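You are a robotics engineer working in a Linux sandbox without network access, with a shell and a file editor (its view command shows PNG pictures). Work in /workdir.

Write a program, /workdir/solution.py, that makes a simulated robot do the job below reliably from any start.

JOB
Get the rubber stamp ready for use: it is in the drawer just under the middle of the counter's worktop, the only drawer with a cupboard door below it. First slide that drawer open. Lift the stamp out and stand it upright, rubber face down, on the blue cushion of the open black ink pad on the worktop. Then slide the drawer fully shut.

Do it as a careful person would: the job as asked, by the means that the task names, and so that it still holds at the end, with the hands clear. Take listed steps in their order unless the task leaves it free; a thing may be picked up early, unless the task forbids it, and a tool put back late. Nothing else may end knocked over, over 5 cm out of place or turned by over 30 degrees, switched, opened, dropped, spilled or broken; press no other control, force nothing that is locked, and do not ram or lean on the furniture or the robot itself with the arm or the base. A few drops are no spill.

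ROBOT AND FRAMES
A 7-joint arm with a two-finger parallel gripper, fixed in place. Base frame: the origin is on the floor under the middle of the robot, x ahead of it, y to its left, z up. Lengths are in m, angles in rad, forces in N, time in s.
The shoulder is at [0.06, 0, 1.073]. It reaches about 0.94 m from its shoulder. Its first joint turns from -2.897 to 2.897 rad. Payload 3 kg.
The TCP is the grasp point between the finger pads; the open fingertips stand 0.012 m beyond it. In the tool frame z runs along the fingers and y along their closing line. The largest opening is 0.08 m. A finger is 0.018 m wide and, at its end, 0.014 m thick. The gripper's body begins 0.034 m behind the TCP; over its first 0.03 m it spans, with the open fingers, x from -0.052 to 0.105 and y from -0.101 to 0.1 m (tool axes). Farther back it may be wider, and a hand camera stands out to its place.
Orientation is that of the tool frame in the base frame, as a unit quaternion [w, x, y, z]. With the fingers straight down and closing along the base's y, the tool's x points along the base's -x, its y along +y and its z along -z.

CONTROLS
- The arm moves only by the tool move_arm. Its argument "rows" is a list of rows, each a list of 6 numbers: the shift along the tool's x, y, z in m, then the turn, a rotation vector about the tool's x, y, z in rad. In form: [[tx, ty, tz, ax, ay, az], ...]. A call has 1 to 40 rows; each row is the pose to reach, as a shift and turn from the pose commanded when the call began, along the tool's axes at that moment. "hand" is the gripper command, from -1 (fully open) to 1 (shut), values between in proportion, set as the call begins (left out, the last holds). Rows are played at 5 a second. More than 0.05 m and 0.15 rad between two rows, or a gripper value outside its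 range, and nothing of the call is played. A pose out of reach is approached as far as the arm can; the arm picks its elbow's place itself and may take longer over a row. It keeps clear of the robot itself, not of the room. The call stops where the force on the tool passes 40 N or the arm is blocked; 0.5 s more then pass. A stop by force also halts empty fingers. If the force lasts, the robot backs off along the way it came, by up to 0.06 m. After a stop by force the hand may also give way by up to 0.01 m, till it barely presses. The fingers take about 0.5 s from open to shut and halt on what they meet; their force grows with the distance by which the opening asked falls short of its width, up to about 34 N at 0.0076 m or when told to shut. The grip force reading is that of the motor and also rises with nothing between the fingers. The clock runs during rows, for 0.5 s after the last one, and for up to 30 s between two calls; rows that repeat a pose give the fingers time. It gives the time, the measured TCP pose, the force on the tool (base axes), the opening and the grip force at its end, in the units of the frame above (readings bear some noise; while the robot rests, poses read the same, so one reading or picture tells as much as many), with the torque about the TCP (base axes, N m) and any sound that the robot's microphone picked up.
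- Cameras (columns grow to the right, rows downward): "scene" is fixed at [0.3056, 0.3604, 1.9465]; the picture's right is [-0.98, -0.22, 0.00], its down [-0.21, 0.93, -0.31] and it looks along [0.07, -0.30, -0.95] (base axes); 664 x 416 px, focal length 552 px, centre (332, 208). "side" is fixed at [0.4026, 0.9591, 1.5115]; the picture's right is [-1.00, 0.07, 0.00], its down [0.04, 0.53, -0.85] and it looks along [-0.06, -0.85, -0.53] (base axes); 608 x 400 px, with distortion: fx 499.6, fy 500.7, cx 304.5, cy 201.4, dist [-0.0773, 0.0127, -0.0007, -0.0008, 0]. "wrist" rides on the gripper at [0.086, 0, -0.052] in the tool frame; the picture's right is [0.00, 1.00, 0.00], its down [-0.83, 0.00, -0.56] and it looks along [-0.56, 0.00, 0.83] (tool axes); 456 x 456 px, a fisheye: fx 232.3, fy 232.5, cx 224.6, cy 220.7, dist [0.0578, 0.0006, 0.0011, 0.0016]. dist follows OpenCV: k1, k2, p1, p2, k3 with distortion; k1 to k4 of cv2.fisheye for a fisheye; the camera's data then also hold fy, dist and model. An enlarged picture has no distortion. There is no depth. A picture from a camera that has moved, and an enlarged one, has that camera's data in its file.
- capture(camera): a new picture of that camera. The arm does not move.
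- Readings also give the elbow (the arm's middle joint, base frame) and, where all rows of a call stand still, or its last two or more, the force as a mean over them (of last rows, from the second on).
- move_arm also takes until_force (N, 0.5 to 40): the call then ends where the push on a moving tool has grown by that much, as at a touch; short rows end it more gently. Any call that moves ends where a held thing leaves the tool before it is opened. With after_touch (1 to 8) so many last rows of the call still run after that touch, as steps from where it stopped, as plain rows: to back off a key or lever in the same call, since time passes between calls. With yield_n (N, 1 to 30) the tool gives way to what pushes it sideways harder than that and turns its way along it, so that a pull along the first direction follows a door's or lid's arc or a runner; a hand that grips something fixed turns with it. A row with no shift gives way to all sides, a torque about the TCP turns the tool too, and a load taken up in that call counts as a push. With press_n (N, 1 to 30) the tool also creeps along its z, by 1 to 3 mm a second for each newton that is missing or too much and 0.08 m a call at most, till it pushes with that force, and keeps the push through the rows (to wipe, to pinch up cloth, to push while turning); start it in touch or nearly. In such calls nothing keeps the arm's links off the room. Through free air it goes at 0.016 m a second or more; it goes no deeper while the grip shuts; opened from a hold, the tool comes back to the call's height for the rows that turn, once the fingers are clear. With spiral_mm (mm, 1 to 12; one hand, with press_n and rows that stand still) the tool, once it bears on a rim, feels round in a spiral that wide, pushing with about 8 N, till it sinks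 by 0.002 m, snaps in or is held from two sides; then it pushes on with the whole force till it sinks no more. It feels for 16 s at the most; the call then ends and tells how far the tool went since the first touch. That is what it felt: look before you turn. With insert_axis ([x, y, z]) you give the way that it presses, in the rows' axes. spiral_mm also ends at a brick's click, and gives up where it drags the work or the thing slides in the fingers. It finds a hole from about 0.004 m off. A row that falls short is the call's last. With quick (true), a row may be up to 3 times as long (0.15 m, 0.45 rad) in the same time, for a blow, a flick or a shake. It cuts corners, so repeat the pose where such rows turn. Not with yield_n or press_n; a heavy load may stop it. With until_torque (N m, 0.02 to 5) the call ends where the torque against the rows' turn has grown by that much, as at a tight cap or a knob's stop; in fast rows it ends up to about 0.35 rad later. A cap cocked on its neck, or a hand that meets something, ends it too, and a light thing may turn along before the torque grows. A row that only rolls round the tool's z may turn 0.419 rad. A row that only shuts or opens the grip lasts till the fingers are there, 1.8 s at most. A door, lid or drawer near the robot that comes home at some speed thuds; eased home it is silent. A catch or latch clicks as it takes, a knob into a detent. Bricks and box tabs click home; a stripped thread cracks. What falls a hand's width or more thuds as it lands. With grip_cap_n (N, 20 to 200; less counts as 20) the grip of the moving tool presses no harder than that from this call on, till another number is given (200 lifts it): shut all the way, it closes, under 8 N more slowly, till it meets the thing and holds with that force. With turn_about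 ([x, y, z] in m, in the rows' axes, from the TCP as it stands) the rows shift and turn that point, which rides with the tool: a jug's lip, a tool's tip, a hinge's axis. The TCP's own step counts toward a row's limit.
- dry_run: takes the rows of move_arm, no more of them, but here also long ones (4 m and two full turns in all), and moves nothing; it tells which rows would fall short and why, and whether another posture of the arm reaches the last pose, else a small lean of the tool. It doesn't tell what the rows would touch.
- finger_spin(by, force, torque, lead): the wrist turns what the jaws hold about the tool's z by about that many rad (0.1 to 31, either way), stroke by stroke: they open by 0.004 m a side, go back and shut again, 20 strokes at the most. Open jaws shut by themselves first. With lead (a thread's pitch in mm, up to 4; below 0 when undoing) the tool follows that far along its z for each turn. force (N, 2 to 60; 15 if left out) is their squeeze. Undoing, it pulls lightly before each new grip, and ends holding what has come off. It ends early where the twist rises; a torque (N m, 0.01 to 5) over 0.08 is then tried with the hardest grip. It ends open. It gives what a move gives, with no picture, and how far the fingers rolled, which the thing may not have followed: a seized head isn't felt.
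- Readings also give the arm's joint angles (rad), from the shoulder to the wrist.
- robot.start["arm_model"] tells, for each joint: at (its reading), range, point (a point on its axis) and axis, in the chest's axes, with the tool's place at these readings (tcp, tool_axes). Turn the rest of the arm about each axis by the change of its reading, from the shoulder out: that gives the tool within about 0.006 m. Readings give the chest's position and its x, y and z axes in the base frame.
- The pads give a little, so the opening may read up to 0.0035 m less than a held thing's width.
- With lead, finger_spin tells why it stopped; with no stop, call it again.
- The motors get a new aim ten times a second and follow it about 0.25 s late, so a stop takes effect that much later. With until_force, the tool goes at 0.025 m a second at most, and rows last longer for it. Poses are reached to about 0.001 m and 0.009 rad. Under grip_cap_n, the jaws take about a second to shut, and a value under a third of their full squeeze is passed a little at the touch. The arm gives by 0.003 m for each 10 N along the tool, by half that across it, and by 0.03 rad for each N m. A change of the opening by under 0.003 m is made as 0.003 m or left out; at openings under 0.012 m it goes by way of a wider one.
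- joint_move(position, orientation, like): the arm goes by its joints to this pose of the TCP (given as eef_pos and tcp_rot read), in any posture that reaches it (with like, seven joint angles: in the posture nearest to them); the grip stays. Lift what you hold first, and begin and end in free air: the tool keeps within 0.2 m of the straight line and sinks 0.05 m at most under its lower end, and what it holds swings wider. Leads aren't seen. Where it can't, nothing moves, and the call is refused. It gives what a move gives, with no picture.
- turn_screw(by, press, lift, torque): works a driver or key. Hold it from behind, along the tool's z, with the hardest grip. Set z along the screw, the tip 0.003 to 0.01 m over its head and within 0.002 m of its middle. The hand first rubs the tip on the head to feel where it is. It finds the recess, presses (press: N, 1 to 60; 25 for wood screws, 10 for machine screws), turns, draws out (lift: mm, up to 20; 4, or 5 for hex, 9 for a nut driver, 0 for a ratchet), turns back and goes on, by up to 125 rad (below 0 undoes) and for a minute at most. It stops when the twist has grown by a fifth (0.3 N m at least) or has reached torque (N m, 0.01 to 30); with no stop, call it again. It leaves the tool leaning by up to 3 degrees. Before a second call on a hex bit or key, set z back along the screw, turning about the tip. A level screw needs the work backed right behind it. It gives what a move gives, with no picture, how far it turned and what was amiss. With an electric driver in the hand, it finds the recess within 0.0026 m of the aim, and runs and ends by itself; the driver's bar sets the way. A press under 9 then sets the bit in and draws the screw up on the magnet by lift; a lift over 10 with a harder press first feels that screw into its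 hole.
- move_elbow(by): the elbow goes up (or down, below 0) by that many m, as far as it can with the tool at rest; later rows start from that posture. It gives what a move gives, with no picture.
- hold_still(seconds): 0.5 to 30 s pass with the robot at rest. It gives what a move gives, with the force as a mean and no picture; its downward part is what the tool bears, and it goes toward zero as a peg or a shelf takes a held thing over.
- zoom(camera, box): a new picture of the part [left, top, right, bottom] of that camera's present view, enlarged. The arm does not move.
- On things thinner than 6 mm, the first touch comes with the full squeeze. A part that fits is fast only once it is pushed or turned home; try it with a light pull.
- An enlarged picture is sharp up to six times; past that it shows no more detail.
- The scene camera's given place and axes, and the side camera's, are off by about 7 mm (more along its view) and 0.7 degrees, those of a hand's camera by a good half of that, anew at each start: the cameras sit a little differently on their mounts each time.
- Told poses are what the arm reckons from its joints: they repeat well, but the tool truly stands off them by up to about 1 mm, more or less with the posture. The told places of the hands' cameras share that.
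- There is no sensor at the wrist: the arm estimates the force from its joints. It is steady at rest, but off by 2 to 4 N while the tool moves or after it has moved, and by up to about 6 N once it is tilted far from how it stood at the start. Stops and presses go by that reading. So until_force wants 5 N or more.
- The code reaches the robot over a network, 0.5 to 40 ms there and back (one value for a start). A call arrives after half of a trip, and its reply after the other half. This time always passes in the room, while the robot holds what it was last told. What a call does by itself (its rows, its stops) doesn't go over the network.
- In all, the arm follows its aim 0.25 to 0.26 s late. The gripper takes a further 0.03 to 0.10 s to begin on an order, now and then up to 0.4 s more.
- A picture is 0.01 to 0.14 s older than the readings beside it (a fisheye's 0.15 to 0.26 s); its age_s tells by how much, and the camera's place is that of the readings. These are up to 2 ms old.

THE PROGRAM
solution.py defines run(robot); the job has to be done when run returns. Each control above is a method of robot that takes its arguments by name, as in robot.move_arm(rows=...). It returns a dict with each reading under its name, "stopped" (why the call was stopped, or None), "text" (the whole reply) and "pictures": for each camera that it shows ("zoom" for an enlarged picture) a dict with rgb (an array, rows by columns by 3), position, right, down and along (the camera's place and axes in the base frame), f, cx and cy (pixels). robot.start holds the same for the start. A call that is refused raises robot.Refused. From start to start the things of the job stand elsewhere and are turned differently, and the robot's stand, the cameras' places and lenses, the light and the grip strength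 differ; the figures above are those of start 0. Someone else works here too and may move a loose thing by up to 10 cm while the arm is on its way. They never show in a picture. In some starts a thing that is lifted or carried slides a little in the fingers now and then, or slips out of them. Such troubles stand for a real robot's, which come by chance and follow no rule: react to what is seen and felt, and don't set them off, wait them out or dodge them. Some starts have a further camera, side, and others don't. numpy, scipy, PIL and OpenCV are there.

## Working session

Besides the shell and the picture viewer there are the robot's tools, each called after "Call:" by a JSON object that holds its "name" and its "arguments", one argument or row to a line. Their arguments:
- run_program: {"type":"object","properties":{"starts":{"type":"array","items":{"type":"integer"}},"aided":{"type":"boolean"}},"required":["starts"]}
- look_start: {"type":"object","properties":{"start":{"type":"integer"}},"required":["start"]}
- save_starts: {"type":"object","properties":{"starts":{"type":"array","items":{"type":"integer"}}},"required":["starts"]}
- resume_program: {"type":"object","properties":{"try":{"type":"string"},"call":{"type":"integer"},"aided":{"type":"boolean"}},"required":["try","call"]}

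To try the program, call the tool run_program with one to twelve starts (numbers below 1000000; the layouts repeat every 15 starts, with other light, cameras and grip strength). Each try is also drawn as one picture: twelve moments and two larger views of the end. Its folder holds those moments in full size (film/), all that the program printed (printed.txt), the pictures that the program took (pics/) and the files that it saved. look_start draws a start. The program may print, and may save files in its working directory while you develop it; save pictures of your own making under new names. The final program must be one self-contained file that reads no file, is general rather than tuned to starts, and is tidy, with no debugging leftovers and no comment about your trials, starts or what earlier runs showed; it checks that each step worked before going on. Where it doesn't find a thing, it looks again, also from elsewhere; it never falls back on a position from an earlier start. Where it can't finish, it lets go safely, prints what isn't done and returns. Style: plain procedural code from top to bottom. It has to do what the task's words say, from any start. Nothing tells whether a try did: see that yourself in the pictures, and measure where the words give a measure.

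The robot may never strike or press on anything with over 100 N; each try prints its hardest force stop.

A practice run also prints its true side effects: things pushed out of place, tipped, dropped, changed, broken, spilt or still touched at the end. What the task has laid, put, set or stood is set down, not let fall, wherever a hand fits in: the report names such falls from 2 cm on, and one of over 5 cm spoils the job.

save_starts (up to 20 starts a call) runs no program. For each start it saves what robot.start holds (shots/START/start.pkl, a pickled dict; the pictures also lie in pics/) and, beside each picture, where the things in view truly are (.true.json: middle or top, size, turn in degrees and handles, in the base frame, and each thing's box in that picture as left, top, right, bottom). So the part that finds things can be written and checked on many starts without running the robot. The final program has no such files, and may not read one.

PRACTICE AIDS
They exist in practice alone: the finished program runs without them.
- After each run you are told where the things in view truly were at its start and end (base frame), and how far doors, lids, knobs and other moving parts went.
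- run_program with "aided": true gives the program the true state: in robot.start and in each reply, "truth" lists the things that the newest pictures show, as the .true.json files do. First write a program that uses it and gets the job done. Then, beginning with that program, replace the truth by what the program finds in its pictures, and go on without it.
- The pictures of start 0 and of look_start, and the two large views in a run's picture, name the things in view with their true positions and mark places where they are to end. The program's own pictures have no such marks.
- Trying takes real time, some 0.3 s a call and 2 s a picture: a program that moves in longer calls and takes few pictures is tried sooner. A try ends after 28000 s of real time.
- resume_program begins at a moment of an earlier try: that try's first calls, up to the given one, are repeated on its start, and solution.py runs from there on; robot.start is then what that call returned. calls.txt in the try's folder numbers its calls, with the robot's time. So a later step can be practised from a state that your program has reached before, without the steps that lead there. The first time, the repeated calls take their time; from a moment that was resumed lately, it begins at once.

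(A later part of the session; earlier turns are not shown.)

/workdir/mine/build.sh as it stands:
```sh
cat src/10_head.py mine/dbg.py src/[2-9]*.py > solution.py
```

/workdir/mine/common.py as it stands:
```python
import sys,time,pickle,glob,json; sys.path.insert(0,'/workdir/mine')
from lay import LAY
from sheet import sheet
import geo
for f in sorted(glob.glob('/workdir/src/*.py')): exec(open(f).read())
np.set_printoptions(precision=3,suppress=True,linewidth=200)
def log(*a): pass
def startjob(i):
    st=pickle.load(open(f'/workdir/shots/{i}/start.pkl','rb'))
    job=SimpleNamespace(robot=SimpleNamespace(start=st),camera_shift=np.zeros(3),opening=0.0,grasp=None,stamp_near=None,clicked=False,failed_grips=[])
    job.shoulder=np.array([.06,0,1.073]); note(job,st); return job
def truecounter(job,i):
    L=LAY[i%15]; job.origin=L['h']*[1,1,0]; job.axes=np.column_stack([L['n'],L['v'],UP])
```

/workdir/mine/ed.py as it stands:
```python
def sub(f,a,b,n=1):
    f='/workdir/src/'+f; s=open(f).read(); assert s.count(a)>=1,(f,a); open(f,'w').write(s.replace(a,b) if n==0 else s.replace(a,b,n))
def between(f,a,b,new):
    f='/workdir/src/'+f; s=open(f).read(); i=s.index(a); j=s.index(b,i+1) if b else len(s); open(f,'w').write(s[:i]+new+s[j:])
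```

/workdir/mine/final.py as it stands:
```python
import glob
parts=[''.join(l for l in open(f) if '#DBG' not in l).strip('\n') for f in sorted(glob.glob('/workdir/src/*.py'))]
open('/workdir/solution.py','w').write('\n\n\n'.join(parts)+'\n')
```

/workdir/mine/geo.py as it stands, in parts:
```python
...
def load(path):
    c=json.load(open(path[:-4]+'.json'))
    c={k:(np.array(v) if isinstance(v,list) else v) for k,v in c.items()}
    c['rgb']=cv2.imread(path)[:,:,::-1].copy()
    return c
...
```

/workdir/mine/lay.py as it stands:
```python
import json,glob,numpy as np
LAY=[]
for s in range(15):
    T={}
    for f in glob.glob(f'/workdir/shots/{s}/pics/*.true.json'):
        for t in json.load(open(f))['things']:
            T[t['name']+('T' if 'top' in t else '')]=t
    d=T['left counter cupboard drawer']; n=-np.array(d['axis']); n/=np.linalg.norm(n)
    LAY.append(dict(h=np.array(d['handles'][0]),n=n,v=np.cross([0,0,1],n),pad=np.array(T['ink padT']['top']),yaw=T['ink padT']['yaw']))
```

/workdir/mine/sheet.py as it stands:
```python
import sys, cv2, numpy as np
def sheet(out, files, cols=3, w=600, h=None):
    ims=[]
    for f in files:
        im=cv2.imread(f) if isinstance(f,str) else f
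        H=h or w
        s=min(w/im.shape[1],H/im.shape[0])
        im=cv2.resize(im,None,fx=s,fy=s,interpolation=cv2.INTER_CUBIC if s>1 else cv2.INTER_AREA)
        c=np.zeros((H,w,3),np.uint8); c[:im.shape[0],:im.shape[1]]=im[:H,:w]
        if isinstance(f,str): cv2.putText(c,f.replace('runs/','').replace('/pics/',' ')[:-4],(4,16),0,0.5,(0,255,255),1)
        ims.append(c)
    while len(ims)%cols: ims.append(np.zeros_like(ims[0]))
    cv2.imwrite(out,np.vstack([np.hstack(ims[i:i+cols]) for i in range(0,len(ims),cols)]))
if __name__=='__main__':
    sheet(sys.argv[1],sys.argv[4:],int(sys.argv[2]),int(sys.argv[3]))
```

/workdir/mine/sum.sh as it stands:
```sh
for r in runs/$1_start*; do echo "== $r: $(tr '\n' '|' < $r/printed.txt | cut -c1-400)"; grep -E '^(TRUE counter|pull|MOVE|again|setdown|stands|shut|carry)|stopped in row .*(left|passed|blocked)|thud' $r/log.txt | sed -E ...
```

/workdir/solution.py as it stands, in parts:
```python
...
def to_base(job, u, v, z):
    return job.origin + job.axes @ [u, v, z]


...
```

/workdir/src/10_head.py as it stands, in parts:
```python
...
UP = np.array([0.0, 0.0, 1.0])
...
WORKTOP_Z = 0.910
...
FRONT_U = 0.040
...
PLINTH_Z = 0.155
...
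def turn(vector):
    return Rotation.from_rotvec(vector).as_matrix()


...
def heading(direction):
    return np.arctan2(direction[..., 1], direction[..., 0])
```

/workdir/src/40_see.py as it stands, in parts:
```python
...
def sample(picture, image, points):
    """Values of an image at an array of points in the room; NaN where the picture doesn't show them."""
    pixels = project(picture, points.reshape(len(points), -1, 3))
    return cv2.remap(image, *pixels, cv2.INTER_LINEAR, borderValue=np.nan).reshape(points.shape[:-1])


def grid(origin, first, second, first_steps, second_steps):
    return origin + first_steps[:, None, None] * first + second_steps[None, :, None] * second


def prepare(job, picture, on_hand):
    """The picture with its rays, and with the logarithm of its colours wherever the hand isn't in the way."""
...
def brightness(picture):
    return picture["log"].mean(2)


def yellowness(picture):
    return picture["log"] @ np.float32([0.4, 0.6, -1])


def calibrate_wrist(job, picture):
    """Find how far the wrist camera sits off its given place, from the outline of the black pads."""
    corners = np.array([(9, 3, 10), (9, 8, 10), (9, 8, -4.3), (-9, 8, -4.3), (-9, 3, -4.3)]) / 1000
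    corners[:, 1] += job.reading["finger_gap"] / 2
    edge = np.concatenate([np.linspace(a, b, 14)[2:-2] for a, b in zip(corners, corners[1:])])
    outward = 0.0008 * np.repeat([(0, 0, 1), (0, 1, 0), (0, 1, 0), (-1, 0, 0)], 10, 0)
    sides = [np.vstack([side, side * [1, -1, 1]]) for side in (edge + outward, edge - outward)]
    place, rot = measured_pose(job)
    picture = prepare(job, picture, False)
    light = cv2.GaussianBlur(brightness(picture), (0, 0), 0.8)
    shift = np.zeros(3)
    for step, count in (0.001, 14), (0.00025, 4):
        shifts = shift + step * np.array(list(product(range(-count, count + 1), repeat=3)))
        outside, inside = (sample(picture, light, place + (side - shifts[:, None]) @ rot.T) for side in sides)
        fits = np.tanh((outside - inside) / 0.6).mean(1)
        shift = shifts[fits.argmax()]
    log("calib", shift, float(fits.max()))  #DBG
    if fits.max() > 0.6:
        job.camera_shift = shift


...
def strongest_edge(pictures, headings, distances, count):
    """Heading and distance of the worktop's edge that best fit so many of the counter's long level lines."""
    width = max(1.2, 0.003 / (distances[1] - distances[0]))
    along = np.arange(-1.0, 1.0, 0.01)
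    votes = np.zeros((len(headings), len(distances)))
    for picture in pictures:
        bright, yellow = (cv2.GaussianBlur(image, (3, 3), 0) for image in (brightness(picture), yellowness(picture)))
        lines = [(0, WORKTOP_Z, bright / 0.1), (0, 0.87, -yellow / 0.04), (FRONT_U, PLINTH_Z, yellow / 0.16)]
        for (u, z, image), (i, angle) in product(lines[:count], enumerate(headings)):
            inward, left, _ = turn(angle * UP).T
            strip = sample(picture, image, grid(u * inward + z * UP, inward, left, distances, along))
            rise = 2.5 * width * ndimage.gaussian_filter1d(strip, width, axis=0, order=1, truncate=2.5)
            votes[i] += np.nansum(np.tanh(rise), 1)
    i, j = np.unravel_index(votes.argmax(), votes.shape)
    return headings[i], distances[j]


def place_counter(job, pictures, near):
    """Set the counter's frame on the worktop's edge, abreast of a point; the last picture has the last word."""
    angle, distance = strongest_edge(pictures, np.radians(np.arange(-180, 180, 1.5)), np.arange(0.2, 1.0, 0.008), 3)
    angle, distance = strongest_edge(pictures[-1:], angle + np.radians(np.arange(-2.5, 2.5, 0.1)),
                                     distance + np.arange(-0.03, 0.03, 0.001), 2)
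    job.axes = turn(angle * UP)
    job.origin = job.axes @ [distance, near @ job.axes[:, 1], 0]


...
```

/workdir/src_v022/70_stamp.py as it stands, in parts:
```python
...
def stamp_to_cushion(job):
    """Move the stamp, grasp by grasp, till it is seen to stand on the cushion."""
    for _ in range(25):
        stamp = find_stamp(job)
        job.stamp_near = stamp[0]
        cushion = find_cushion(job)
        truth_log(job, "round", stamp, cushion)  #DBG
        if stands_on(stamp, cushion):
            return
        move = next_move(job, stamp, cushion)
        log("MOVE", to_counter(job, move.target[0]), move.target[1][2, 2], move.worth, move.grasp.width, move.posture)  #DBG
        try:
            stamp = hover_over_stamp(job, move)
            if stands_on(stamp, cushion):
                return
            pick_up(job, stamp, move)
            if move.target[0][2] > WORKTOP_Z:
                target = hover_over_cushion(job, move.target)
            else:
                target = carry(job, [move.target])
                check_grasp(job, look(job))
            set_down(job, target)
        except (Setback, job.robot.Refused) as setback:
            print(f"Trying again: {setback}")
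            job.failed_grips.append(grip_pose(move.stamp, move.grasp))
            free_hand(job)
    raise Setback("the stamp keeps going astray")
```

View /workdir/mine/a.png

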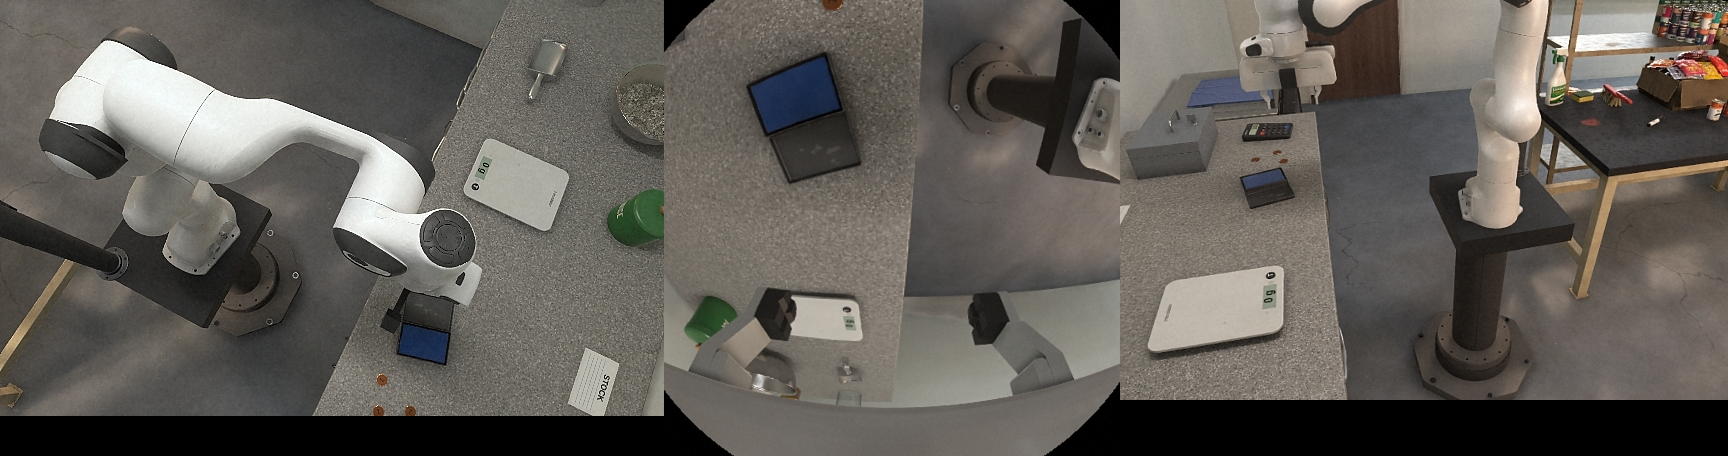

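```bash
cd /workdir && grep -E "^(MOVE)|left the tool" runs/028_start203/log.txt | sed -E 's/np.float64//g; s/q=\[[^]]*\]//; s/  +/ /g' | cut -c1-75 | tail -n 14; cat > mine/e1.py <<'E'
exec(open('/workdir/mine/common.py').read())
import os
from multiprocessing import Pool
H=np.radians(np.arange(-180,180,1.5)); Dd=np.arange(0.2,1.0,0.008)
def grain(picture):
    grey = picture["rgb"].mean(2).astype(np.float32)
    fine = np.abs(cv2.GaussianBlur(grey, (0, 0), 0.8) - cv2.GaussianBlur(grey, (0, 0), 2.0))
    return np.log(cv2.medianBlur(np.uint8(np.clip(20 * fine, 0, 255)), 11) + np.float32(2)) + 0 * brightness(picture)
def votes(picture):
    along = np.arange(-1.0, 1.0, 0.01); width=1.2
    bright, yellow = (cv2.GaussianBlur(image, (3, 3), 0) for image in (brightness(picture), yellowness(picture)))
    lines = [(0, WORKTOP_Z, bright / 0.1), (0, 0.87, -yellow / 0.04), (FRONT_U, PLINTH_Z, yellow / 0.16),(0,WORKTOP_Z,grain(picture)/0.5)]
    V=np.zeros((4,len(H),len(Dd)),np.float32)
    for (k,(u, z, image)), (i, angle) in product(enumerate(lines), enumerate(H)):
        inward, left, _ = turn(angle * UP).T
        strip = sample(picture, image, grid(u * inward + z * UP, inward, left, Dd, along))
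        w=width if k<3 else 3.0
        rise = 2.5 * w * ndimage.gaussian_filter1d(strip, w, axis=0, order=1, truncate=2.5)
        V[k,i] += np.nansum(np.tanh(rise), 1)
    return V
def one(i):
    job=startjob(i); P=job.robot.start['pictures']
    return i,{k:votes(prepare(job,p,k=='wrist')).astype(np.float16) for k,p in P.items()}
if __name__=='__main__':
    cv2.setNumThreads(1)
    with Pool(2) as pool: R=dict(pool.map(one,sorted(map(int,os.listdir('shots')))))
    pickle.dump(R,open('mine/votes.pkl','wb'))
E
time OMP_NUM_THREADS=1 python3 mine/e1.py
```

```text
go [0.421 0.445 0.842] {} -> t=303.5 [0.4185, 0.4488, 0.8619] F=[0.0, 0.9, 
MOVE [-0.129 0.014 0.775] -0.0001 0.5512 0.0170 [ 1.038 0.441 -0.072 1.461 
MOVE [-0.148 0.032 0.775] 0.0000 0.9607 0.0300 [ 0.969 0.015 -0.049 2.053 0
MOVE [-0.16 -0. 0.759] 1.0000 0.2135 0.0300 [ 0.842 -0.193 0.011 2.427 0.31
go [0.405 0.408 0.815] {} -> t=459.6 [0.4042, 0.4068, 0.8153] F=[0.2, 0.0, 
MOVE [-0.148 0.032 0.775] -0.0004 0.9991 0.0300 [ 0.932 -0.029 -0.061 2.106
go [0.405 0.409 0.819] {} -> t=510.0 [0.4041, 0.4089, 0.8184] F=[-1.3, 1.1,
MOVE [-0.147 0.031 0.775] -0.0005 0.7999 0.0170 [ 0.896 0.077 0.037 1.975 -
MOVE [-0.173 0.031 0.775] 0.0000 0.9607 0.0300 [ 0.956 0.006 -0.073 2.064 0
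go [0.411 0.421 0.819] {} -> t=623.6 [0.4127, 0.4209, 0.8188] F=[-0.5, 1.1,
MOVE [-0.174 0.031 0.775] -0.0002 0.7607 0.0170 [ 0.895 0.124 0.042 1.914 -
MOVE [-0.16 -0. 0.759] 1.0000 0.2709 0.0300 [ 0.612 -0.032 0.109 2.162 0.52
go [0.418 0.451 0.843] {} -> t=722.0 [0.4181, 0.4518, 0.843] F=[0.0, 0.2, 0
MOVE [ 0.283 -0.237 0.924] 1.0000 0.8720 0.0300 [ 0.992 -0.026 -0.014 2.184
real	3m36.650s
user	7m1.415s
sys	0m2.475s
```

```bash
cd /workdir && cat > mine/e2.py <<'E'
exec(open('/workdir/mine/common.py').read())
R=pickle.load(open('mine/votes.pkl','rb'))
H=np.radians(np.arange(-180,180,1.5)); Dd=np.arange(0.2,1.0,0.008)
print(sum('side' in r for r in R.values()),len(R))
for cams in ('scene','wrist'),('scene','wrist','side'):
  for w in (1,1,1,0),(1,1,1,0.5),(1,1,1,1),(1,1,1,1.5),(1,1,1,2.5),(0,0,0,1):
    out=[]
    for i,r in R.items():
        L=LAY[i%15]; V=sum(np.tensordot(np.float32(w),r[c].astype(np.float32),1) for c in cams if c in r)
        far=(np.abs(np.angle(np.exp(1j*(H-heading(L['n'])))))>0.1)[:,None]|(np.abs(Dd-L['h']@L['n'])>0.04)[None]
        a,b=np.unravel_index(V.argmax(),V.shape)
        out.append([i,V[~far].max()/V[far].max(),np.degrees(np.angle(np.exp(1j*(H[a]-heading(L['n']))))),1000*(Dd[b]-L['h']@L['n'])])
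    o=np.array(out); o=o[o[:,1].argsort()]; ok=o[:,1]>1
    print(len(cams),w,' '.join('%d:%.2f'%(x[0],x[1]) for x in o[:6]),'med %.2f'%np.median(o[:,1]),'err',np.abs(o[ok,2:]).max(0))
E
python3 mine/e2.py
```

```text
160 160
2 (1, 1, 1, 0) 289:0.33 43:1.09 244:1.28 209:1.31 269:1.38 267:1.40 med 2.59 err [ 1.5   30.004]
2 (1, 1, 1, 0.5) 289:1.10 209:1.15 269:1.28 43:1.33 278:1.36 244:1.37 med 2.47 err [ 1.5   30.004]
2 (1, 1, 1, 1) 209:1.11 269:1.23 278:1.24 4:1.24 232:1.25 289:1.25 med 2.06 err [ 1.5 30. ]
2 (1, 1, 1, 1.5) 253:0.83 4:1.05 209:1.09 244:1.12 232:1.12 230:1.18 med 1.77 err [ 3. 38.]
2 (1, 1, 1, 2.5) 40:0.48 57:0.70 253:0.79 242:0.79 7:0.80 259:0.90 med 1.37 err [ 3. 40.]
2 (0, 0, 0, 1) 40:0.42 2:0.43 4:0.52 242:0.56 57:0.60 228:0.61 med 1.00 err [ 4.5 40. ]
3 (1, 1, 1, 0) 289:0.80 232:1.32 35:1.33 269:1.46 211:1.57 209:1.57 med 2.53 err [ 1.5 20. ]
3 (1, 1, 1, 0.5) 232:1.28 269:1.33 209:1.34 278:1.46 263:1.47 245:1.47 med 2.35 err [ 1.5   22.115]
3 (1, 1, 1, 1) 269:1.16 209:1.17 232:1.21 230:1.21 224:1.22 263:1.24 med 1.98 err [ 1.5   22.115]
3 (1, 1, 1, 1.5) 224:0.81 19:1.03 57:1.06 217:1.07 209:1.08 277:1.08 med 1.62 err [ 1.5 38. ]
3 (1, 1, 1, 2.5) 242:0.55 28:0.56 217:0.59 253:0.63 224:0.68 244:0.71 med 1.29 err [ 4.5 40. ]
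3 (0, 0, 0, 1) 27:0.37 242:0.37 224:0.50 4:0.51 2:0.53 236:0.55 med 0.98 err [ 4.5 40. ]
```

```bash
cd /workdir && cat > mine/e2.py <<'E'
exec(open('/workdir/mine/common.py').read())
R=pickle.load(open('mine/votes.pkl','rb'))
H=np.radians(np.arange(-180,180,1.5)); Dd=np.arange(0.2,1.0,0.008)
def comb(r,cams,w,mode):
    Vs=[np.tensordot(np.float32(w),r[c].astype(np.float32),1) for c in cams]
    if mode=='sum': return sum(Vs)
    if mode=='sqrt': return sum(np.sqrt(v.clip(0)) for v in Vs)**2
    if mode=='sqrtmax': return sum(np.sqrt(ndimage.maximum_filter(v,3).clip(0)) for v in Vs)**2+0.1*sum(Vs)
for cams in ('scene','wrist'),('scene','wrist','side'):
 for mode in 'sum','sqrt':
  for w in (1,1,1,0),(1,1,1,0.4),(1,1,1,0.7),(1,1,1,1):
    out=[]
    for i,r in R.items():
        L=LAY[i%15]; V=comb(r,cams,w,mode)
        da=np.abs(np.angle(np.exp(1j*(H-heading(L['n'])))))[:,None]; dd=np.abs(Dd-L['h']@L['n'])[None]
        far=(da>0.1)|(dd>0.04); wild=(da>0.3)|(dd>0.15)
        out.append([i,V[~far].max()/V[far].max(),V[~far].max()/V[wild].max()])
    o=np.array(out); a=o[o[:,1].argsort()]; b=o[o[:,2].argsort()]
    print(len(cams),mode,w,' '.join('%d:%.2f'%(x[0],x[1]) for x in a[:4]),'| wild',' '.join('%d:%.2f'%(x[0],x[2]) for x in b[:5]))
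r=R[289]; L=LAY[289%15]; i=np.abs(H-heading(L['n'])).argmin(); j=np.abs(Dd-L['h']@L['n']).argmin()
for c in r: print(c,r[c][:,i-1:i+2,j-2:j+3].max((1,2)))
V=comb(r,('scene','wrist'),(1,1,1,0),'sum'); a,b=np.unravel_index(V.argmax(),V.shape); print(np.degrees(H[a]),Dd[b],[r[c][:,a,b] for c in r])
E
python3 mine/e2.py
```

```text
2 sum (1, 1, 1, 0) 289:0.33 43:1.09 244:1.28 209:1.31 | wild 289:0.33 227:1.44 19:1.69 49:1.72 232:1.75
2 sum (1, 1, 1, 0.4) 289:0.97 209:1.17 43:1.26 269:1.30 | wild 289:0.97 49:1.80 244:1.83 227:1.90 222:2.01
2 sum (1, 1, 1, 0.7) 209:1.11 289:1.23 269:1.26 211:1.32 | wild 289:1.34 244:1.56 49:1.95 222:1.98 232:2.07
2 sum (1, 1, 1, 1) 209:1.11 269:1.23 278:1.24 4:1.24 | wild 244:1.33 289:1.70 253:1.73 232:1.78 49:1.88
2 sqrt (1, 1, 1, 0) 289:0.25 19:1.05 43:1.24 244:1.25 | wild 289:0.25 19:1.07 9:1.46 280:1.61 224:1.62
2 sqrt (1, 1, 1, 0.4) 289:0.99 19:1.12 209:1.20 244:1.31 | wild 289:0.99 19:1.74 49:1.79 280:1.81 244:1.83
2 sqrt (1, 1, 1, 0.7) 209:1.12 289:1.23 19:1.26 269:1.27 | wild 289:1.42 244:1.59 232:1.94 49:1.94 222:1.97
2 sqrt (1, 1, 1, 1) 209:1.06 38:1.20 232:1.20 4:1.23 | wild 244:1.34 253:1.71 232:1.73 289:1.80 49:1.91
3 sum (1, 1, 1, 0) 289:0.80 232:1.32 35:1.33 269:1.46 | wild 289:0.91 232:1.32 211:1.57 206:1.61 29:1.65
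3 sum (1, 1, 1, 0.4) 232:1.29 269:1.38 209:1.38 35:1.45 | wild 232:1.29 245:1.51 263:1.53 211:1.56 48:1.57
3 sum (1, 1, 1, 0.7) 269:1.25 232:1.26 209:1.27 263:1.35 | wild 232:1.26 263:1.35 245:1.40 220:1.42 254:1.47
3 sum (1, 1, 1, 1) 269:1.16 209:1.17 232:1.21 230:1.21 | wild 263:1.24 232:1.25 220:1.27 245:1.30 205:1.34
3 sqrt (1, 1, 1, 0) 289:0.71 35:1.38 19:1.53 43:1.54 | wild 289:0.74 232:1.61 211:1.77 280:2.05 224:2.22
3 sqrt (1, 1, 1, 0.4) 209:1.33 289:1.41 269:1.43 35:1.51 | wild 289:1.79 211:2.08 205:2.10 224:2.19 280:2.20
3 sqrt (1, 1, 1, 0.7) 209:1.19 224:1.26 269:1.28 289:1.41 | wild 224:1.81 205:1.82 263:2.07 232:2.11 211:2.13
3 sqrt (1, 1, 1, 1) 224:0.94 209:1.08 269:1.17 230:1.23 | wild 224:1.39 205:1.63 263:1.86 277:1.88 232:1.89
scene [69.25   4.92   2.992 94.94 ]
wrist [67.9   -5.633  1.061 93.7  ]
side [122.06 -53.75  45.34 128.4 ]
-9.0 0.22400000000000003 [array([42.8  , 18.58 , 14.57 ,  5.715], dtype=float16), array([11.83 , -2.658, 12.43 , -4.555], dtype=float16), array([ 16.12 ,  -2.035,  -0.515, -23.14 ], dtype=float16)]
```

```bash
cd /workdir && cat > mine/e3.py <<'E'
exec(open('/workdir/mine/common.py').read())
R=pickle.load(open('mine/votes.pkl','rb'))
H=np.radians(np.arange(-180,180,1.5)); Dd=np.arange(0.2,1.0,0.008)
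POS={i:{c:np.array(p['position']) for c,p in pickle.load(open(f'shots/{i}/start.pkl','rb'))['pictures'].items()} for i in R}
def comb(i,cams,w,mode,root):
    Vs=[]
    for c in cams:
        v=R[i][c].astype(np.float32).copy()
        ahead=Dd[None]-(np.cos(H)*POS[i][c][0]+np.sin(H)*POS[i][c][1])[:,None]; height=POS[i][c][2]
        if 'vis' in mode:
            v[1]*=ahead/(height-0.87)>0.15
            v[2]*=(ahead+0.04)/(height-0.155)*0.715>0.04+0.02
        if 'clip' in mode: v=v.clip(0)
        Vs.append(np.tensordot(np.float32(w),v,1))
    return sum(np.sqrt(v.clip(0)) for v in Vs)**2 if root else sum(Vs)
for cams in ('scene','wrist'),('scene','wrist','side'):
 for mode,root,w in product(('vis','clip'),(0,1),((1,1,1,0),(1,1,1,0.4))):
    out=[]
    for i in R:
        L=LAY[i%15]; V=comb(i,cams,w,mode,root)
        da=np.abs(np.angle(np.exp(1j*(H-heading(L['n'])))))[:,None]; dd=np.abs(Dd-L['h']@L['n'])[None]
        far=(da>0.1)|(dd>0.04); wild=(da>0.3)|(dd>0.15)
        out.append([i,V[~far].max()/V[far].max(),V[~far].max()/V[wild].max()])
    o=np.array(out); a=o[o[:,1].argsort()]; b=o[o[:,2].argsort()]
    print(len(cams),mode,root,w[3],' '.join('%d:%.2f'%(x[0],x[1]) for x in a[:4]),'| wild',' '.join('%d:%.2f'%(x[0],x[2]) for x in b[:5]))
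E
python3 mine/e3.py
```

```text
2 vis 0 0 43:1.09 289:1.16 278:1.21 209:1.23 | wild 289:1.16 42:1.96 19:2.02 244:2.07 49:2.10
2 vis 0 0.4 278:1.17 1:1.18 209:1.23 269:1.25 | wild 289:1.80 244:1.83 42:2.10 298:2.24 269:2.29
2 vis 1 0 278:1.18 1:1.20 209:1.23 43:1.24 | wild 289:1.26 19:1.74 280:1.79 42:1.94 49:2.09
2 vis 1 0.4 278:1.15 1:1.16 209:1.21 269:1.27 | wild 244:1.83 289:1.91 42:2.10 280:2.15 298:2.20
2 clip 0 0 43:1.08 289:1.15 209:1.22 278:1.24 | wild 289:1.15 227:1.79 19:1.96 49:2.06 244:2.07
2 clip 0 0.4 1:1.18 209:1.18 43:1.19 278:1.20 | wild 289:1.73 244:1.80 227:1.95 19:2.18 49:2.24
2 clip 1 0 43:1.18 278:1.22 209:1.23 289:1.23 | wild 289:1.23 280:1.63 19:1.69 49:2.05 244:2.23
2 clip 1 0.4 1:1.15 209:1.18 278:1.20 43:1.23 | wild 244:1.82 289:1.87 19:2.12 49:2.19 280:2.26
3 vis 0 0 209:1.16 35:1.33 278:1.45 269:1.54 | wild 289:1.86 205:2.14 34:2.27 46:2.36 278:2.44
3 vis 0 0.4 209:1.08 278:1.34 234:1.44 30:1.44 | wild 205:1.75 263:2.09 232:2.27 46:2.33 245:2.36
3 vis 1 0 209:1.18 35:1.38 278:1.45 43:1.54 | wild 289:1.97 280:2.05 224:2.27 205:2.39 278:2.52
3 vis 1 0.4 209:1.10 278:1.32 224:1.43 234:1.45 | wild 205:2.03 280:2.20 42:2.49 224:2.51 209:2.66
3 clip 0 0 35:1.33 278:1.35 209:1.36 269:1.52 | wild 220:1.66 29:1.67 245:1.69 254:1.75 275:1.76
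3 clip 0 0.4 209:1.25 30:1.27 278:1.32 35:1.45 | wild 220:1.50 245:1.58 29:1.69 254:1.72 1:1.82
3 clip 1 0 209:1.32 278:1.36 35:1.38 280:1.50 | wild 224:1.94 280:2.05 278:2.07 289:2.17 205:2.39
3 clip 1 0.4 209:1.21 278:1.33 30:1.34 269:1.47 | wild 224:2.14 278:2.17 205:2.18 46:2.47 280:2.53
```

```bash
cd /workdir && python3 - <<'E'
exec(open('/workdir/mine/ed.py').read())
f=[x for x in __import__('os').listdir('src') if x.startswith('40')][0]
print(open('src/'+f).read().count('def yellowness'))
sub(f,"def calibrate_wrist(",'''def grain(picture):
    """How speckled the surroundings of each pixel are."""
    grey = picture["rgb"].mean(2)
    specks = np.abs(cv2.GaussianBlur(grey, (0, 0), 0.8) - cv2.GaussianBlur(grey, (0, 0), 2.0))
    return np.log(cv2.medianBlur(np.uint8((20 * specks).clip(0, 255)), 11) + np.float32(2)) + 0 * brightness(picture)


def calibrate_wrist(''')
sub(f,"""        lines = [(0, WORKTOP_Z, bright / 0.1), (0, 0.87, -yellow / 0.04), (FRONT_U, PLINTH_Z, yellow / 0.16)]
""","""        lines = [(0, WORKTOP_Z, bright / 0.1), (0, 0.87, -yellow / 0.04), (FRONT_U, PLINTH_Z, yellow / 0.16),
                 (0, WORKTOP_Z, grain(picture) / 1.2)]
""")
sub(f,"""            votes[i] += np.nansum(np.tanh(rise), 1)
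""","""            in_front = distances - picture["position"] @ inward > 0.12 * (picture["position"][2] - z)
            votes[i] += np.nansum(np.tanh(rise), 1) * (in_front | (z == WORKTOP_Z))
    log("votes", votes if count == 4 else None)  #TEST
""")
sub(f,"np.arange(0.2, 1.0, 0.008), 3)","np.arange(0.2, 1.0, 0.008), 4)")
sub('70_stamp.py',"for _ in range(25):","for _ in range(40):")
E
cat > mine/e4.py <<'E'
exec(open('/workdir/mine/common.py').read())
import os
from multiprocessing import Pool
H=np.radians(np.arange(-180,180,1.5)); Dd=np.arange(0.2,1.0,0.008)
keep=[]
def log(*a): keep.append(a[1])
def one(i):
    job=startjob(i); P=job.robot.start['pictures']; L=LAY[i%15]; V={}
    for k,p in P.items():
        strongest_edge([prepare(job,p,k=='wrist')],H,Dd,4); V[k]=keep[-1]
    da=np.abs(np.angle(np.exp(1j*(H-heading(L['n'])))))[:,None]; dd=np.abs(Dd-L['h']@L['n'])[None]
    far=(da>0.1)|(dd>0.04); wild=(da>0.3)|(dd>0.15); row=[i]
    for v in V['scene']+V['wrist'],sum(V.values()): row+=[v[~far].max()/v[far].max(),v[~far].max()/v[wild].max()]
    return row
if __name__=='__main__':
    cv2.setNumThreads(1)
    with Pool(2) as pool: o=np.array(pool.map(one,sorted(map(int,os.listdir('shots')))))
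    for j in 1,2,3,4: print(j,' '.join('%d:%.2f'%(x[0],x[j]) for x in o[o[:,j].argsort()][:6]))
E
time OMP_NUM_THREADS=1 python3 mine/e4.py; sed -i '/#TEST/d' src/40*.py
```

```text
1
1 271:0.79 1:1.01 253:1.04 278:1.05 262:1.05 207:1.12
2 244:1.38 222:1.39 253:1.48 271:1.49 232:1.69 289:1.70
3 209:1.13 46:1.15 278:1.17 24:1.33 33:1.41 205:1.41
4 46:1.39 205:1.41 232:1.41 29:1.43 254:1.44 37:1.46
real	3m42.202s
user	7m8.737s
sys	0m2.396s
```

```bash
cd /workdir && python3 - <<'E'
exec(open('/workdir/mine/ed.py').read())
f=[x for x in __import__('os').listdir('src') if x.startswith('40')][0]
between(f,"def strongest_edge","def place_counter",'''def strongest_edge(pictures, headings, distances, count):
    """Heading and distance of the worktop's edge that best fit so many of the counter's long level lines."""
    narrow = max(1.2, 0.003 / (distances[1] - distances[0]))
    along = np.arange(-1.0, 1.0, 0.01)
    votes = np.zeros((len(headings), len(distances)))
    for picture in pictures:
        bright, yellow = (cv2.GaussianBlur(image, (3, 3), 0) for image in (brightness(picture), yellowness(picture)))
        lines = [(0, WORKTOP_Z, bright / 0.1, narrow, 1), (0, 0.87, -yellow / 0.04, narrow, 1),
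                 (FRONT_U, PLINTH_Z, yellow / 0.16, narrow, 1), (0, WORKTOP_Z, grain(picture) / 0.5, 2.5 * narrow, 0.4)]
        for (u, z, image, width, weight), (i, angle) in product(lines[:count], enumerate(headings)):
            inward, left, _ = turn(angle * UP).T
            strip = sample(picture, image, grid(u * inward + z * UP, inward, left, distances, along))
            rise = 2.5 * width * ndimage.gaussian_filter1d(strip, width, axis=0, order=1, truncate=2.5)
            in_front = distances - picture["position"] @ inward > 0.12 * (picture["position"][2] - z)
            votes[i] += weight * np.nansum(np.tanh(rise), 1) * (in_front | (z == WORKTOP_Z))
    log("votes", votes if count == 4 else None)  #TEST
    i, j = np.unravel_index(votes.argmax(), votes.shape)
    return headings[i], distances[j]


''')
E
time OMP_NUM_THREADS=1 python3 mine/e4.py; sed -i '/#TEST/d' src/40*.py
```

```text
1 1:1.13 262:1.14 49:1.15 278:1.17 209:1.23 271:1.25
2 49:1.53 222:1.56 289:1.80 271:1.81 253:1.83 244:1.83
3 209:1.14 278:1.25 46:1.27 230:1.39 24:1.42 35:1.45
4 232:1.57 46:1.59 205:1.75 251:1.93 263:1.97 241:1.99
real	3m42.258s
user	7m11.860s
sys	0m2.395s
```

```bash
cd /workdir && grep -c "#TEST" src/*.py | tr '\n' ' '; cat > mine/inject3.py <<'E'



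_fd, _n = find_drawer, [0]
def find_drawer(job, pictures, aside):
    _fd(job, pictures, aside)
    _n[0] += 1
    if _n[0] == 1:
        kind = int(abs(job.origin[1]) * 1000) % 2
        job.origin = to_base(job, 0, -0.12, 0) if kind else to_base(job, -0.045, 0, 0)
        log("INJECTED", kind)
E
sh mine/build.sh && cat mine/inject3.py >> solution.py && python3 -m py_compile solution.py && echo built
```

```text
src/10_head.py:0 src/20_model.py:0 src/30_move.py:0 src/40_see.py:0 src/45_things.py:0 src/50_plan.py:0 src/60_drawer.py:0 src/70_stamp.py:0 src/90_run.py:0 built
```

Call:
{"name": "run_program", "arguments": {
  "starts": [289,209,232,244],
  "aided": true
}}

```text
start 289: the program ran to its end; ended at 183 s after 95 calls; force stops 0; side effects: none; picture: runs/029_start289/film.png
truly, at the start (base frame, m): left counter cupboard drawer middle [0.498, -0.725, 0.779], slid to 0.0 (shut 0.0, open 0.475); ink pad top [0.009, -0.626, 0.924], turned -76.0 degrees; ink pad middle [0.044, -0.617, 0.918], turned -76.0 degrees; coin middle [-0.1, -0.578, 0.911], turned -170.0 degrees; coin middle [-0.16, -0.598, 0.911], turned 140.0 degrees; coin middle [-0.13, -0.658, 0.911], turned 90.0 degrees; kitchen scale tare button middle [0.395, -0.592, 0.929], slid to -0.0 (shut 0.0, open 0.002)
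truly, at the end (base frame, m): left counter cupboard drawer middle [0.498, -0.725, 0.779], slid to -0.0 (shut 0.0, open 0.475); rubber stamp middle [0.009, -0.626, 0.963], turned -76.0 degrees; ink pad top [0.009, -0.626, 0.924], turned -76.0 degrees; kitchen scale tare button middle [0.395, -0.592, 0.929], slid to -0.0 (shut 0.0, open 0.002); kitchen scale middle [0.45, -0.678, 0.919], turned -180.0 degrees; scoop middle [0.78, -0.628, 0.931], turned -180.0 degrees
truly, parts that move: left counter cupboard drawer slides from 0 (shut) to 475 (open) mm: 0 at the start, 0 to 462.7 on the way, -0 at the end; kitchen scale tare button slides from 0 (shut) to 2 (open) mm: -0 at the start, -0 to -0 on the way, -0 at the end; left counter cupboard door turns from 0 (shut) to 94 (open) degrees: 0 at the start, 0 to 0 on the way, 0 at the end; cash box key turns from 0 (shut) to 90 (open) degrees: 0 at the start, 0 to 0 on the way, 0 at the end; cash box lid turns from 0 (shut) to 105 (open) degrees: -0 at the start, -0 to -0 on the way, -0 at the end
Trying again: the fingers missed the handle
The stamp stands on the cushion and the drawer is shut.

start 209: the program ran to its end; ended at 183 s after 95 calls; force stops 0; side effects: none; picture: runs/029_start209/film.png
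truly, at the start (base frame, m): left counter cupboard drawer middle [0.726, 0.548, 0.779], slid to 0.0 (shut 0.0, open 0.475); ink pad top [0.571, 0.307, 0.924], turned 153.0 degrees
truly, at the end (base frame, m): left counter cupboard drawer middle [0.726, 0.548, 0.779], slid to -0.0 (shut 0.0, open 0.475); rubber stamp middle [0.57, 0.306, 0.963], turned -27.0 degrees; ink pad top [0.572, 0.307, 0.924], turned 153.0 degrees; kitchen scale tare button middle [0.592, 0.445, 0.929], slid to -0.0 (shut 0.0, open 0.002); kitchen scale middle [0.678, 0.5, 0.919], turned -90.0 degrees; ink pad middle [0.556, 0.275, 0.918], turned 153.0 degrees; scoop middle [0.628, 0.83, 0.931], turned -90.0 degrees
truly, parts that move: left counter cupboard drawer slides from 0 (shut) to 475 (open) mm: 0 at the start, 0 to 463.2 on the way, -0 at the end; kitchen scale tare button slides from 0 (shut) to 2 (open) mm: -0 at the start, -0 to -0 on the way, -0 at the end; left counter cupboard door turns from 0 (shut) to 94 (open) degrees: 0 at the start, 0 to 0 on the way, 0 at the end; middle counter cupboard door turns from 0 (shut) to 94 (open) degrees: 0 at the start, 0 to 0 on the way, 0 at the end
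Trying again: the fingers missed the handle
The stamp stands on the cushion and the drawer is shut.

start 232: the program ran to its end; ended at 178 s after 92 calls; force stops 0; side effects: none; picture: runs/029_start232/film.png
truly, at the start (base frame, m): left counter cupboard drawer middle [0.776, 0.548, 0.779], slid to 0.0 (shut 0.0, open 0.475); ink pad top [0.944, 0.091, 0.924], turned -8.0 degrees; kitchen scale tare button middle [0.642, 0.445, 0.929], slid to -0.0 (shut 0.0, open 0.002); coin middle [0.628, -0.05, 0.911], turned -80.0 degrees; kitchen scale middle [0.728, 0.5, 0.919], turned -90.0 degrees; coin middle [0.648, -0.11, 0.911], turned -130.0 degrees; coin middle [0.708, -0.08, 0.911], turned -180.0 degrees
truly, at the end (base frame, m): left counter cupboard drawer middle [0.775, 0.548, 0.779], slid to 0.0006 (shut 0.0, open 0.475); rubber stamp middle [0.947, 0.093, 0.963], turned 169.0 degrees; ink pad top [0.944, 0.091, 0.924], turned -8.0 degrees; kitchen scale tare button middle [0.642, 0.445, 0.929], slid to -0.0 (shut 0.0, open 0.002); kitchen scale middle [0.728, 0.5, 0.919], turned -90.0 degrees; scoop middle [0.678, 0.83, 0.931], turned -90.0 degrees
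truly, parts that move: left counter cupboard drawer slides from 0 (shut) to 475 (open) mm: 0 at the start, 0 to 462.5 on the way, 0.6 at the end; kitchen scale tare button slides from 0 (shut) to 2 (open) mm: -0 at the start, -0 to -0 on the way, -0 at the end; left counter cupboard door turns from 0 (shut) to 94 (open) degrees: 0 at the start, 0 to 0 on the way, 0 at the end; cash box key turns from 0 (shut) to 90 (open) degrees: 0 at the start, 0 to 0 on the way, 0 at the end; cash box lid turns from 0 (shut) to 105 (open) degrees: -0 at the start, -0 to -0 on the way, -0 at the end
Trying again: the fingers missed the handle
The stamp stands on the cushion and the drawer is shut.

start 244: the program ran to its end; ended at 397 s after 225 calls; force stops 0; side effects: none; picture: runs/029_start244/film.png
truly, at the start (base frame, m): left counter cupboard drawer middle [0.498, -0.725, 0.779], slid to 0.0 (shut 0.0, open 0.475); ink pad top [0.009, -0.626, 0.924], turned -76.0 degrees
truly, at the end (base frame, m): left counter cupboard drawer middle [0.498, -0.725, 0.779], slid to 0.0 (shut 0.0, open 0.475); rubber stamp middle [0.009, -0.625, 0.963], turned -76.0 degrees; ink pad top [0.009, -0.626, 0.924], turned -76.0 degrees; kitchen scale tare button middle [0.395, -0.592, 0.929], slid to -0.0 (shut 0.0, open 0.002); kitchen scale middle [0.45, -0.678, 0.919], turned -180.0 degrees; scoop middle [0.78, -0.628, 0.931], turned -180.0 degrees
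truly, parts that move: left counter cupboard drawer slides from 0 (shut) to 475 (open) mm: 0 at the start, 0 to 462.9 on the way, 0 at the end; kitchen scale tare button slides from 0 (shut) to 2 (open) mm: -0 at the start, -0 to -0 on the way, -0 at the end; left counter cupboard door turns from 0 (shut) to 94 (open) degrees: 0 at the start, 0 to 0 on the way, 0 at the end; middle counter cupboard door turns from 0 (shut) to 94 (open) degrees: 0 at the start, 0 to 0 on the way, 0 at the end; cash box key turns from 0 (shut) to 90 (open) degrees: 0 at the start, 0 to 0 on the way, 0 at the end; cash box lid turns from 0 (shut) to 105 (open) degrees: -0 at the start, -0 to -0 on the way, -0 at the end
Trying again: the fingers missed the handle
Trying again: stopped in row 11: the held thing left the tool; the commanded pose is now the measured one
Trying again: stopped in row 8: the held thing left the tool; the commanded pose is now the measured one
Trying again: stopped in row 8: the held thing left the tool; the commanded pose is now the measured one
The stamp stands on the cushion and the drawer is shut.
```

```bash
cd /workdir && python3 mine/final.py && python3 -m py_compile solution.py && awk 'length>120{print FILENAME": "FNR": "length}' solution.py; grep -n "truth\|DBG\|TEST\|INJECT\|open(\|log(\"" solution.py; python3 - <<'E'
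import ast,re
s=open('/workdir/solution.py').read(); t=ast.parse(s)
names=[n.name for n in t.body if isinstance(n,(ast.FunctionDef,ast.ClassDef))]
for n in t.body:
    if isinstance(n,ast.Assign): names+=[x.id for x in ast.walk(n.targets[0]) if isinstance(x,ast.Name)]
print('unused:',[n for n in names if len(re.findall(r'\b'+n+r'\b',s))<2], 'dups:',[n for n in set(names) if names.count(n)>1], len(s.splitlines()))
E
sed -n '/^def strongest_edge/,/^# ---.*cushion and the stamp/p' solution.py; cp solution.py mine/solution_final_b.py; md5sum solution.py; grep -h "TRUE counter\|INJECTED" runs/029*/log.txt | tr '\n' ';'
```

```text
unused: ['run'] dups: [] 1140
def strongest_edge(pictures, headings, distances, count):
    """Heading and distance of the worktop's edge that best fit so many of the counter's long level lines."""
    narrow = max(1.2, 0.003 / (distances[1] - distances[0]))
    along = np.arange(-1.0, 1.0, 0.01)
    votes = np.zeros((len(headings), len(distances)))
    for picture in pictures:
        bright, yellow = (cv2.GaussianBlur(image, (3, 3), 0) for image in (brightness(picture), yellowness(picture)))
        lines = [(0, WORKTOP_Z, bright / 0.1, narrow, 1), (0, 0.87, -yellow / 0.04, narrow, 1),
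                 (FRONT_U, PLINTH_Z, yellow / 0.16, narrow, 1), (0, WORKTOP_Z, grain(picture) / 0.5, 2.5 * narrow, 0.4)]
        for (u, z, image, width, weight), (i, angle) in product(lines[:count], enumerate(headings)):
            inward, left, _ = turn(angle * UP).T
            strip = sample(picture, image, grid(u * inward + z * UP, inward, left, distances, along))
            rise = 2.5 * width * ndimage.gaussian_filter1d(strip, width, axis=0, order=1, truncate=2.5)
            in_front = distances - picture["position"] @ inward > 0.12 * (picture["position"][2] - z)
            votes[i] += weight * np.nansum(np.tanh(rise), 1) * (in_front | (z == WORKTOP_Z))
    i, j = np.unravel_index(votes.argmax(), votes.shape)
    return headings[i], distances[j]


def place_counter(job, pictures, near):
    """Set the counter's frame on the worktop's edge, abreast of a point; the last picture has the last word."""
    angle, distance = strongest_edge(pictures, np.radians(np.arange(-180, 180, 1.5)), np.arange(0.2, 1.0, 0.008), 4)
    angle, distance = strongest_edge(pictures[-1:], angle + np.radians(np.arange(-2.5, 2.5, 0.1)),
                                     distance + np.arange(-0.03, 0.03, 0.001), 2)
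    job.axes = turn(angle * UP)
    job.origin = job.axes @ [distance, near @ job.axes[:, 1], 0]


def handle_merits(job, picture, vs):
    """How clearly each place along the counter has a top drawer's chrome bar, and no other bar below it."""
    rgb = cv2.GaussianBlur(picture["rgb"], (0, 0), 1.0)
    soft, around = (yellowness({"log": np.log(image + np.float32(6))}) for image in (rgb, cv2.medianBlur(rgb, 21)))
    chrome = np.tanh((around - soft) / 0.08).clip(0) + 0 * brightness(picture)
    bar = [(0.006 + 0.125 * abs(v), v, 0) for v in np.linspace(-0.07, 0.07, 29)]
    beyond = [(0.015, side * v, 0) for v, side in product(np.linspace(0.1, 0.16, 13), (-1, 1))]
    best_bars = []
    for zs in HANDLE_Z + np.arange(-0.015, 0.016, 0.003), np.arange(0.48, 0.7, 0.004):
        middles = grid(job.origin, job.axes[:, 1], UP, vs, zs)[:, :, None]
        on, off = (sample(picture, chrome, middles + np.array(part) @ job.axes.T).mean(2) for part in (bar, beyond))
        best_bars.append(np.nan_to_num(on - off).max(1))
    return ndimage.gaussian_filter1d(best_bars[0] - ndimage.maximum_filter1d(best_bars[1], 15).clip(0), 2)


def gap_merits(job, picture, vs):
    """How clearly a dark gap between two fronts runs down the counter at each place along it."""
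    points = grid(to_base(job, FRONT_U, 0, 0), job.axes[:, 1], UP, vs, np.arange(0.4, 0.83, 0.005))
    grooves = ndimage.gaussian_filter1d(sample(picture, brightness(picture), points), 1.5, axis=0, order=2)
    return ndimage.gaussian_filter1d(np.nan_to_num(np.tanh(grooves / 0.013)).mean(1).clip(0), 1)


def see_drawer(job, picture):
    """Where along the counter the drawer over the cupboard door is, or None."""
    vs = np.arange(-0.9, 0.9, 0.003)
    handles = handle_merits(job, picture, vs)
    gaps = sum(gap_merits(job, picture, vs + side * FRONT_HALF_WIDTH) for side in (-1, 1))
    merit = (handles + 0.25 * gaps) * (handles > 0.15)
    return vs[merit.argmax()] if merit.max() > 0.4 else None


def measure_edge(job, pictures):
    """A steep look from close by tells the distance of the worktop's edge best."""
    stances = product((0, 0.1, -0.1, 0.2, -0.2), (0, 0.4, -0.4))
    if view_from(job, [(to_base(job, -0.01, v, 1.04), job.axes @ pointing(yaw)) for v, yaw in stances]):
        place_counter(job, [*pictures, look(job)], job.origin)


def find_drawer(job, first_pictures, aside):
    """Look at the counter's front from place to place, till the drawer is seen twice at one spot."""
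    pictures = list(first_pictures)
    sidesteps, seen = [0.25, -0.5, 0.75, -1.0, 0.5, 0.0], False
    while sidesteps:
        stances = [(u, aside + side * shift, tilt) for shift, side, (u, tilt) in product(
            (0, 0.1, 0.2, 0.3), (1, -1), [(-0.25, 0.65), (-0.18, 0.55)])]
        view_from(job, [(to_base(job, u, v, 1.07), job.axes @ pointing(0, tilt)) for u, v, tilt in stances])
        pictures.append(look(job))
        place_counter(job, pictures, job.origin)
        v = see_drawer(job, pictures[-1])
        confirmed = seen and v is not None and abs(v) < 0.02
        sidestep = sidesteps.pop(0) if seen or v is None else 0.0
        job.origin = to_base(job, 0, sidestep if v is None else v, 0)
        if confirmed:
            return measure_edge(job, pictures)
        seen = v is not None
    raise Setback("the drawer is nowhere to be seen")


# ---------------------------------------------------------------- finding the cushion and the stamp
8a41b7d1094f90c6aa870cd9816fa167  solution.py
INJECTED 1;TRUE counter [  1.235 114.628] 0.6000;TRUE counter [  0.235 -14.416] 0.6000;INJECTED 0;TRUE counter [43.266 -6.089] 0.7000;TRUE counter [ 0.123 -5.777] 0.3000;INJECTED 1;TRUE counter [  0.907 118.534] -0.8000;TRUE counter [ 1.13  -1.423] 0.1000;INJECTED 0;TRUE counter [ 42.69  -11.416] 1.4000;TRUE counter [ -2.31 -10.57] 1.4000;
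```

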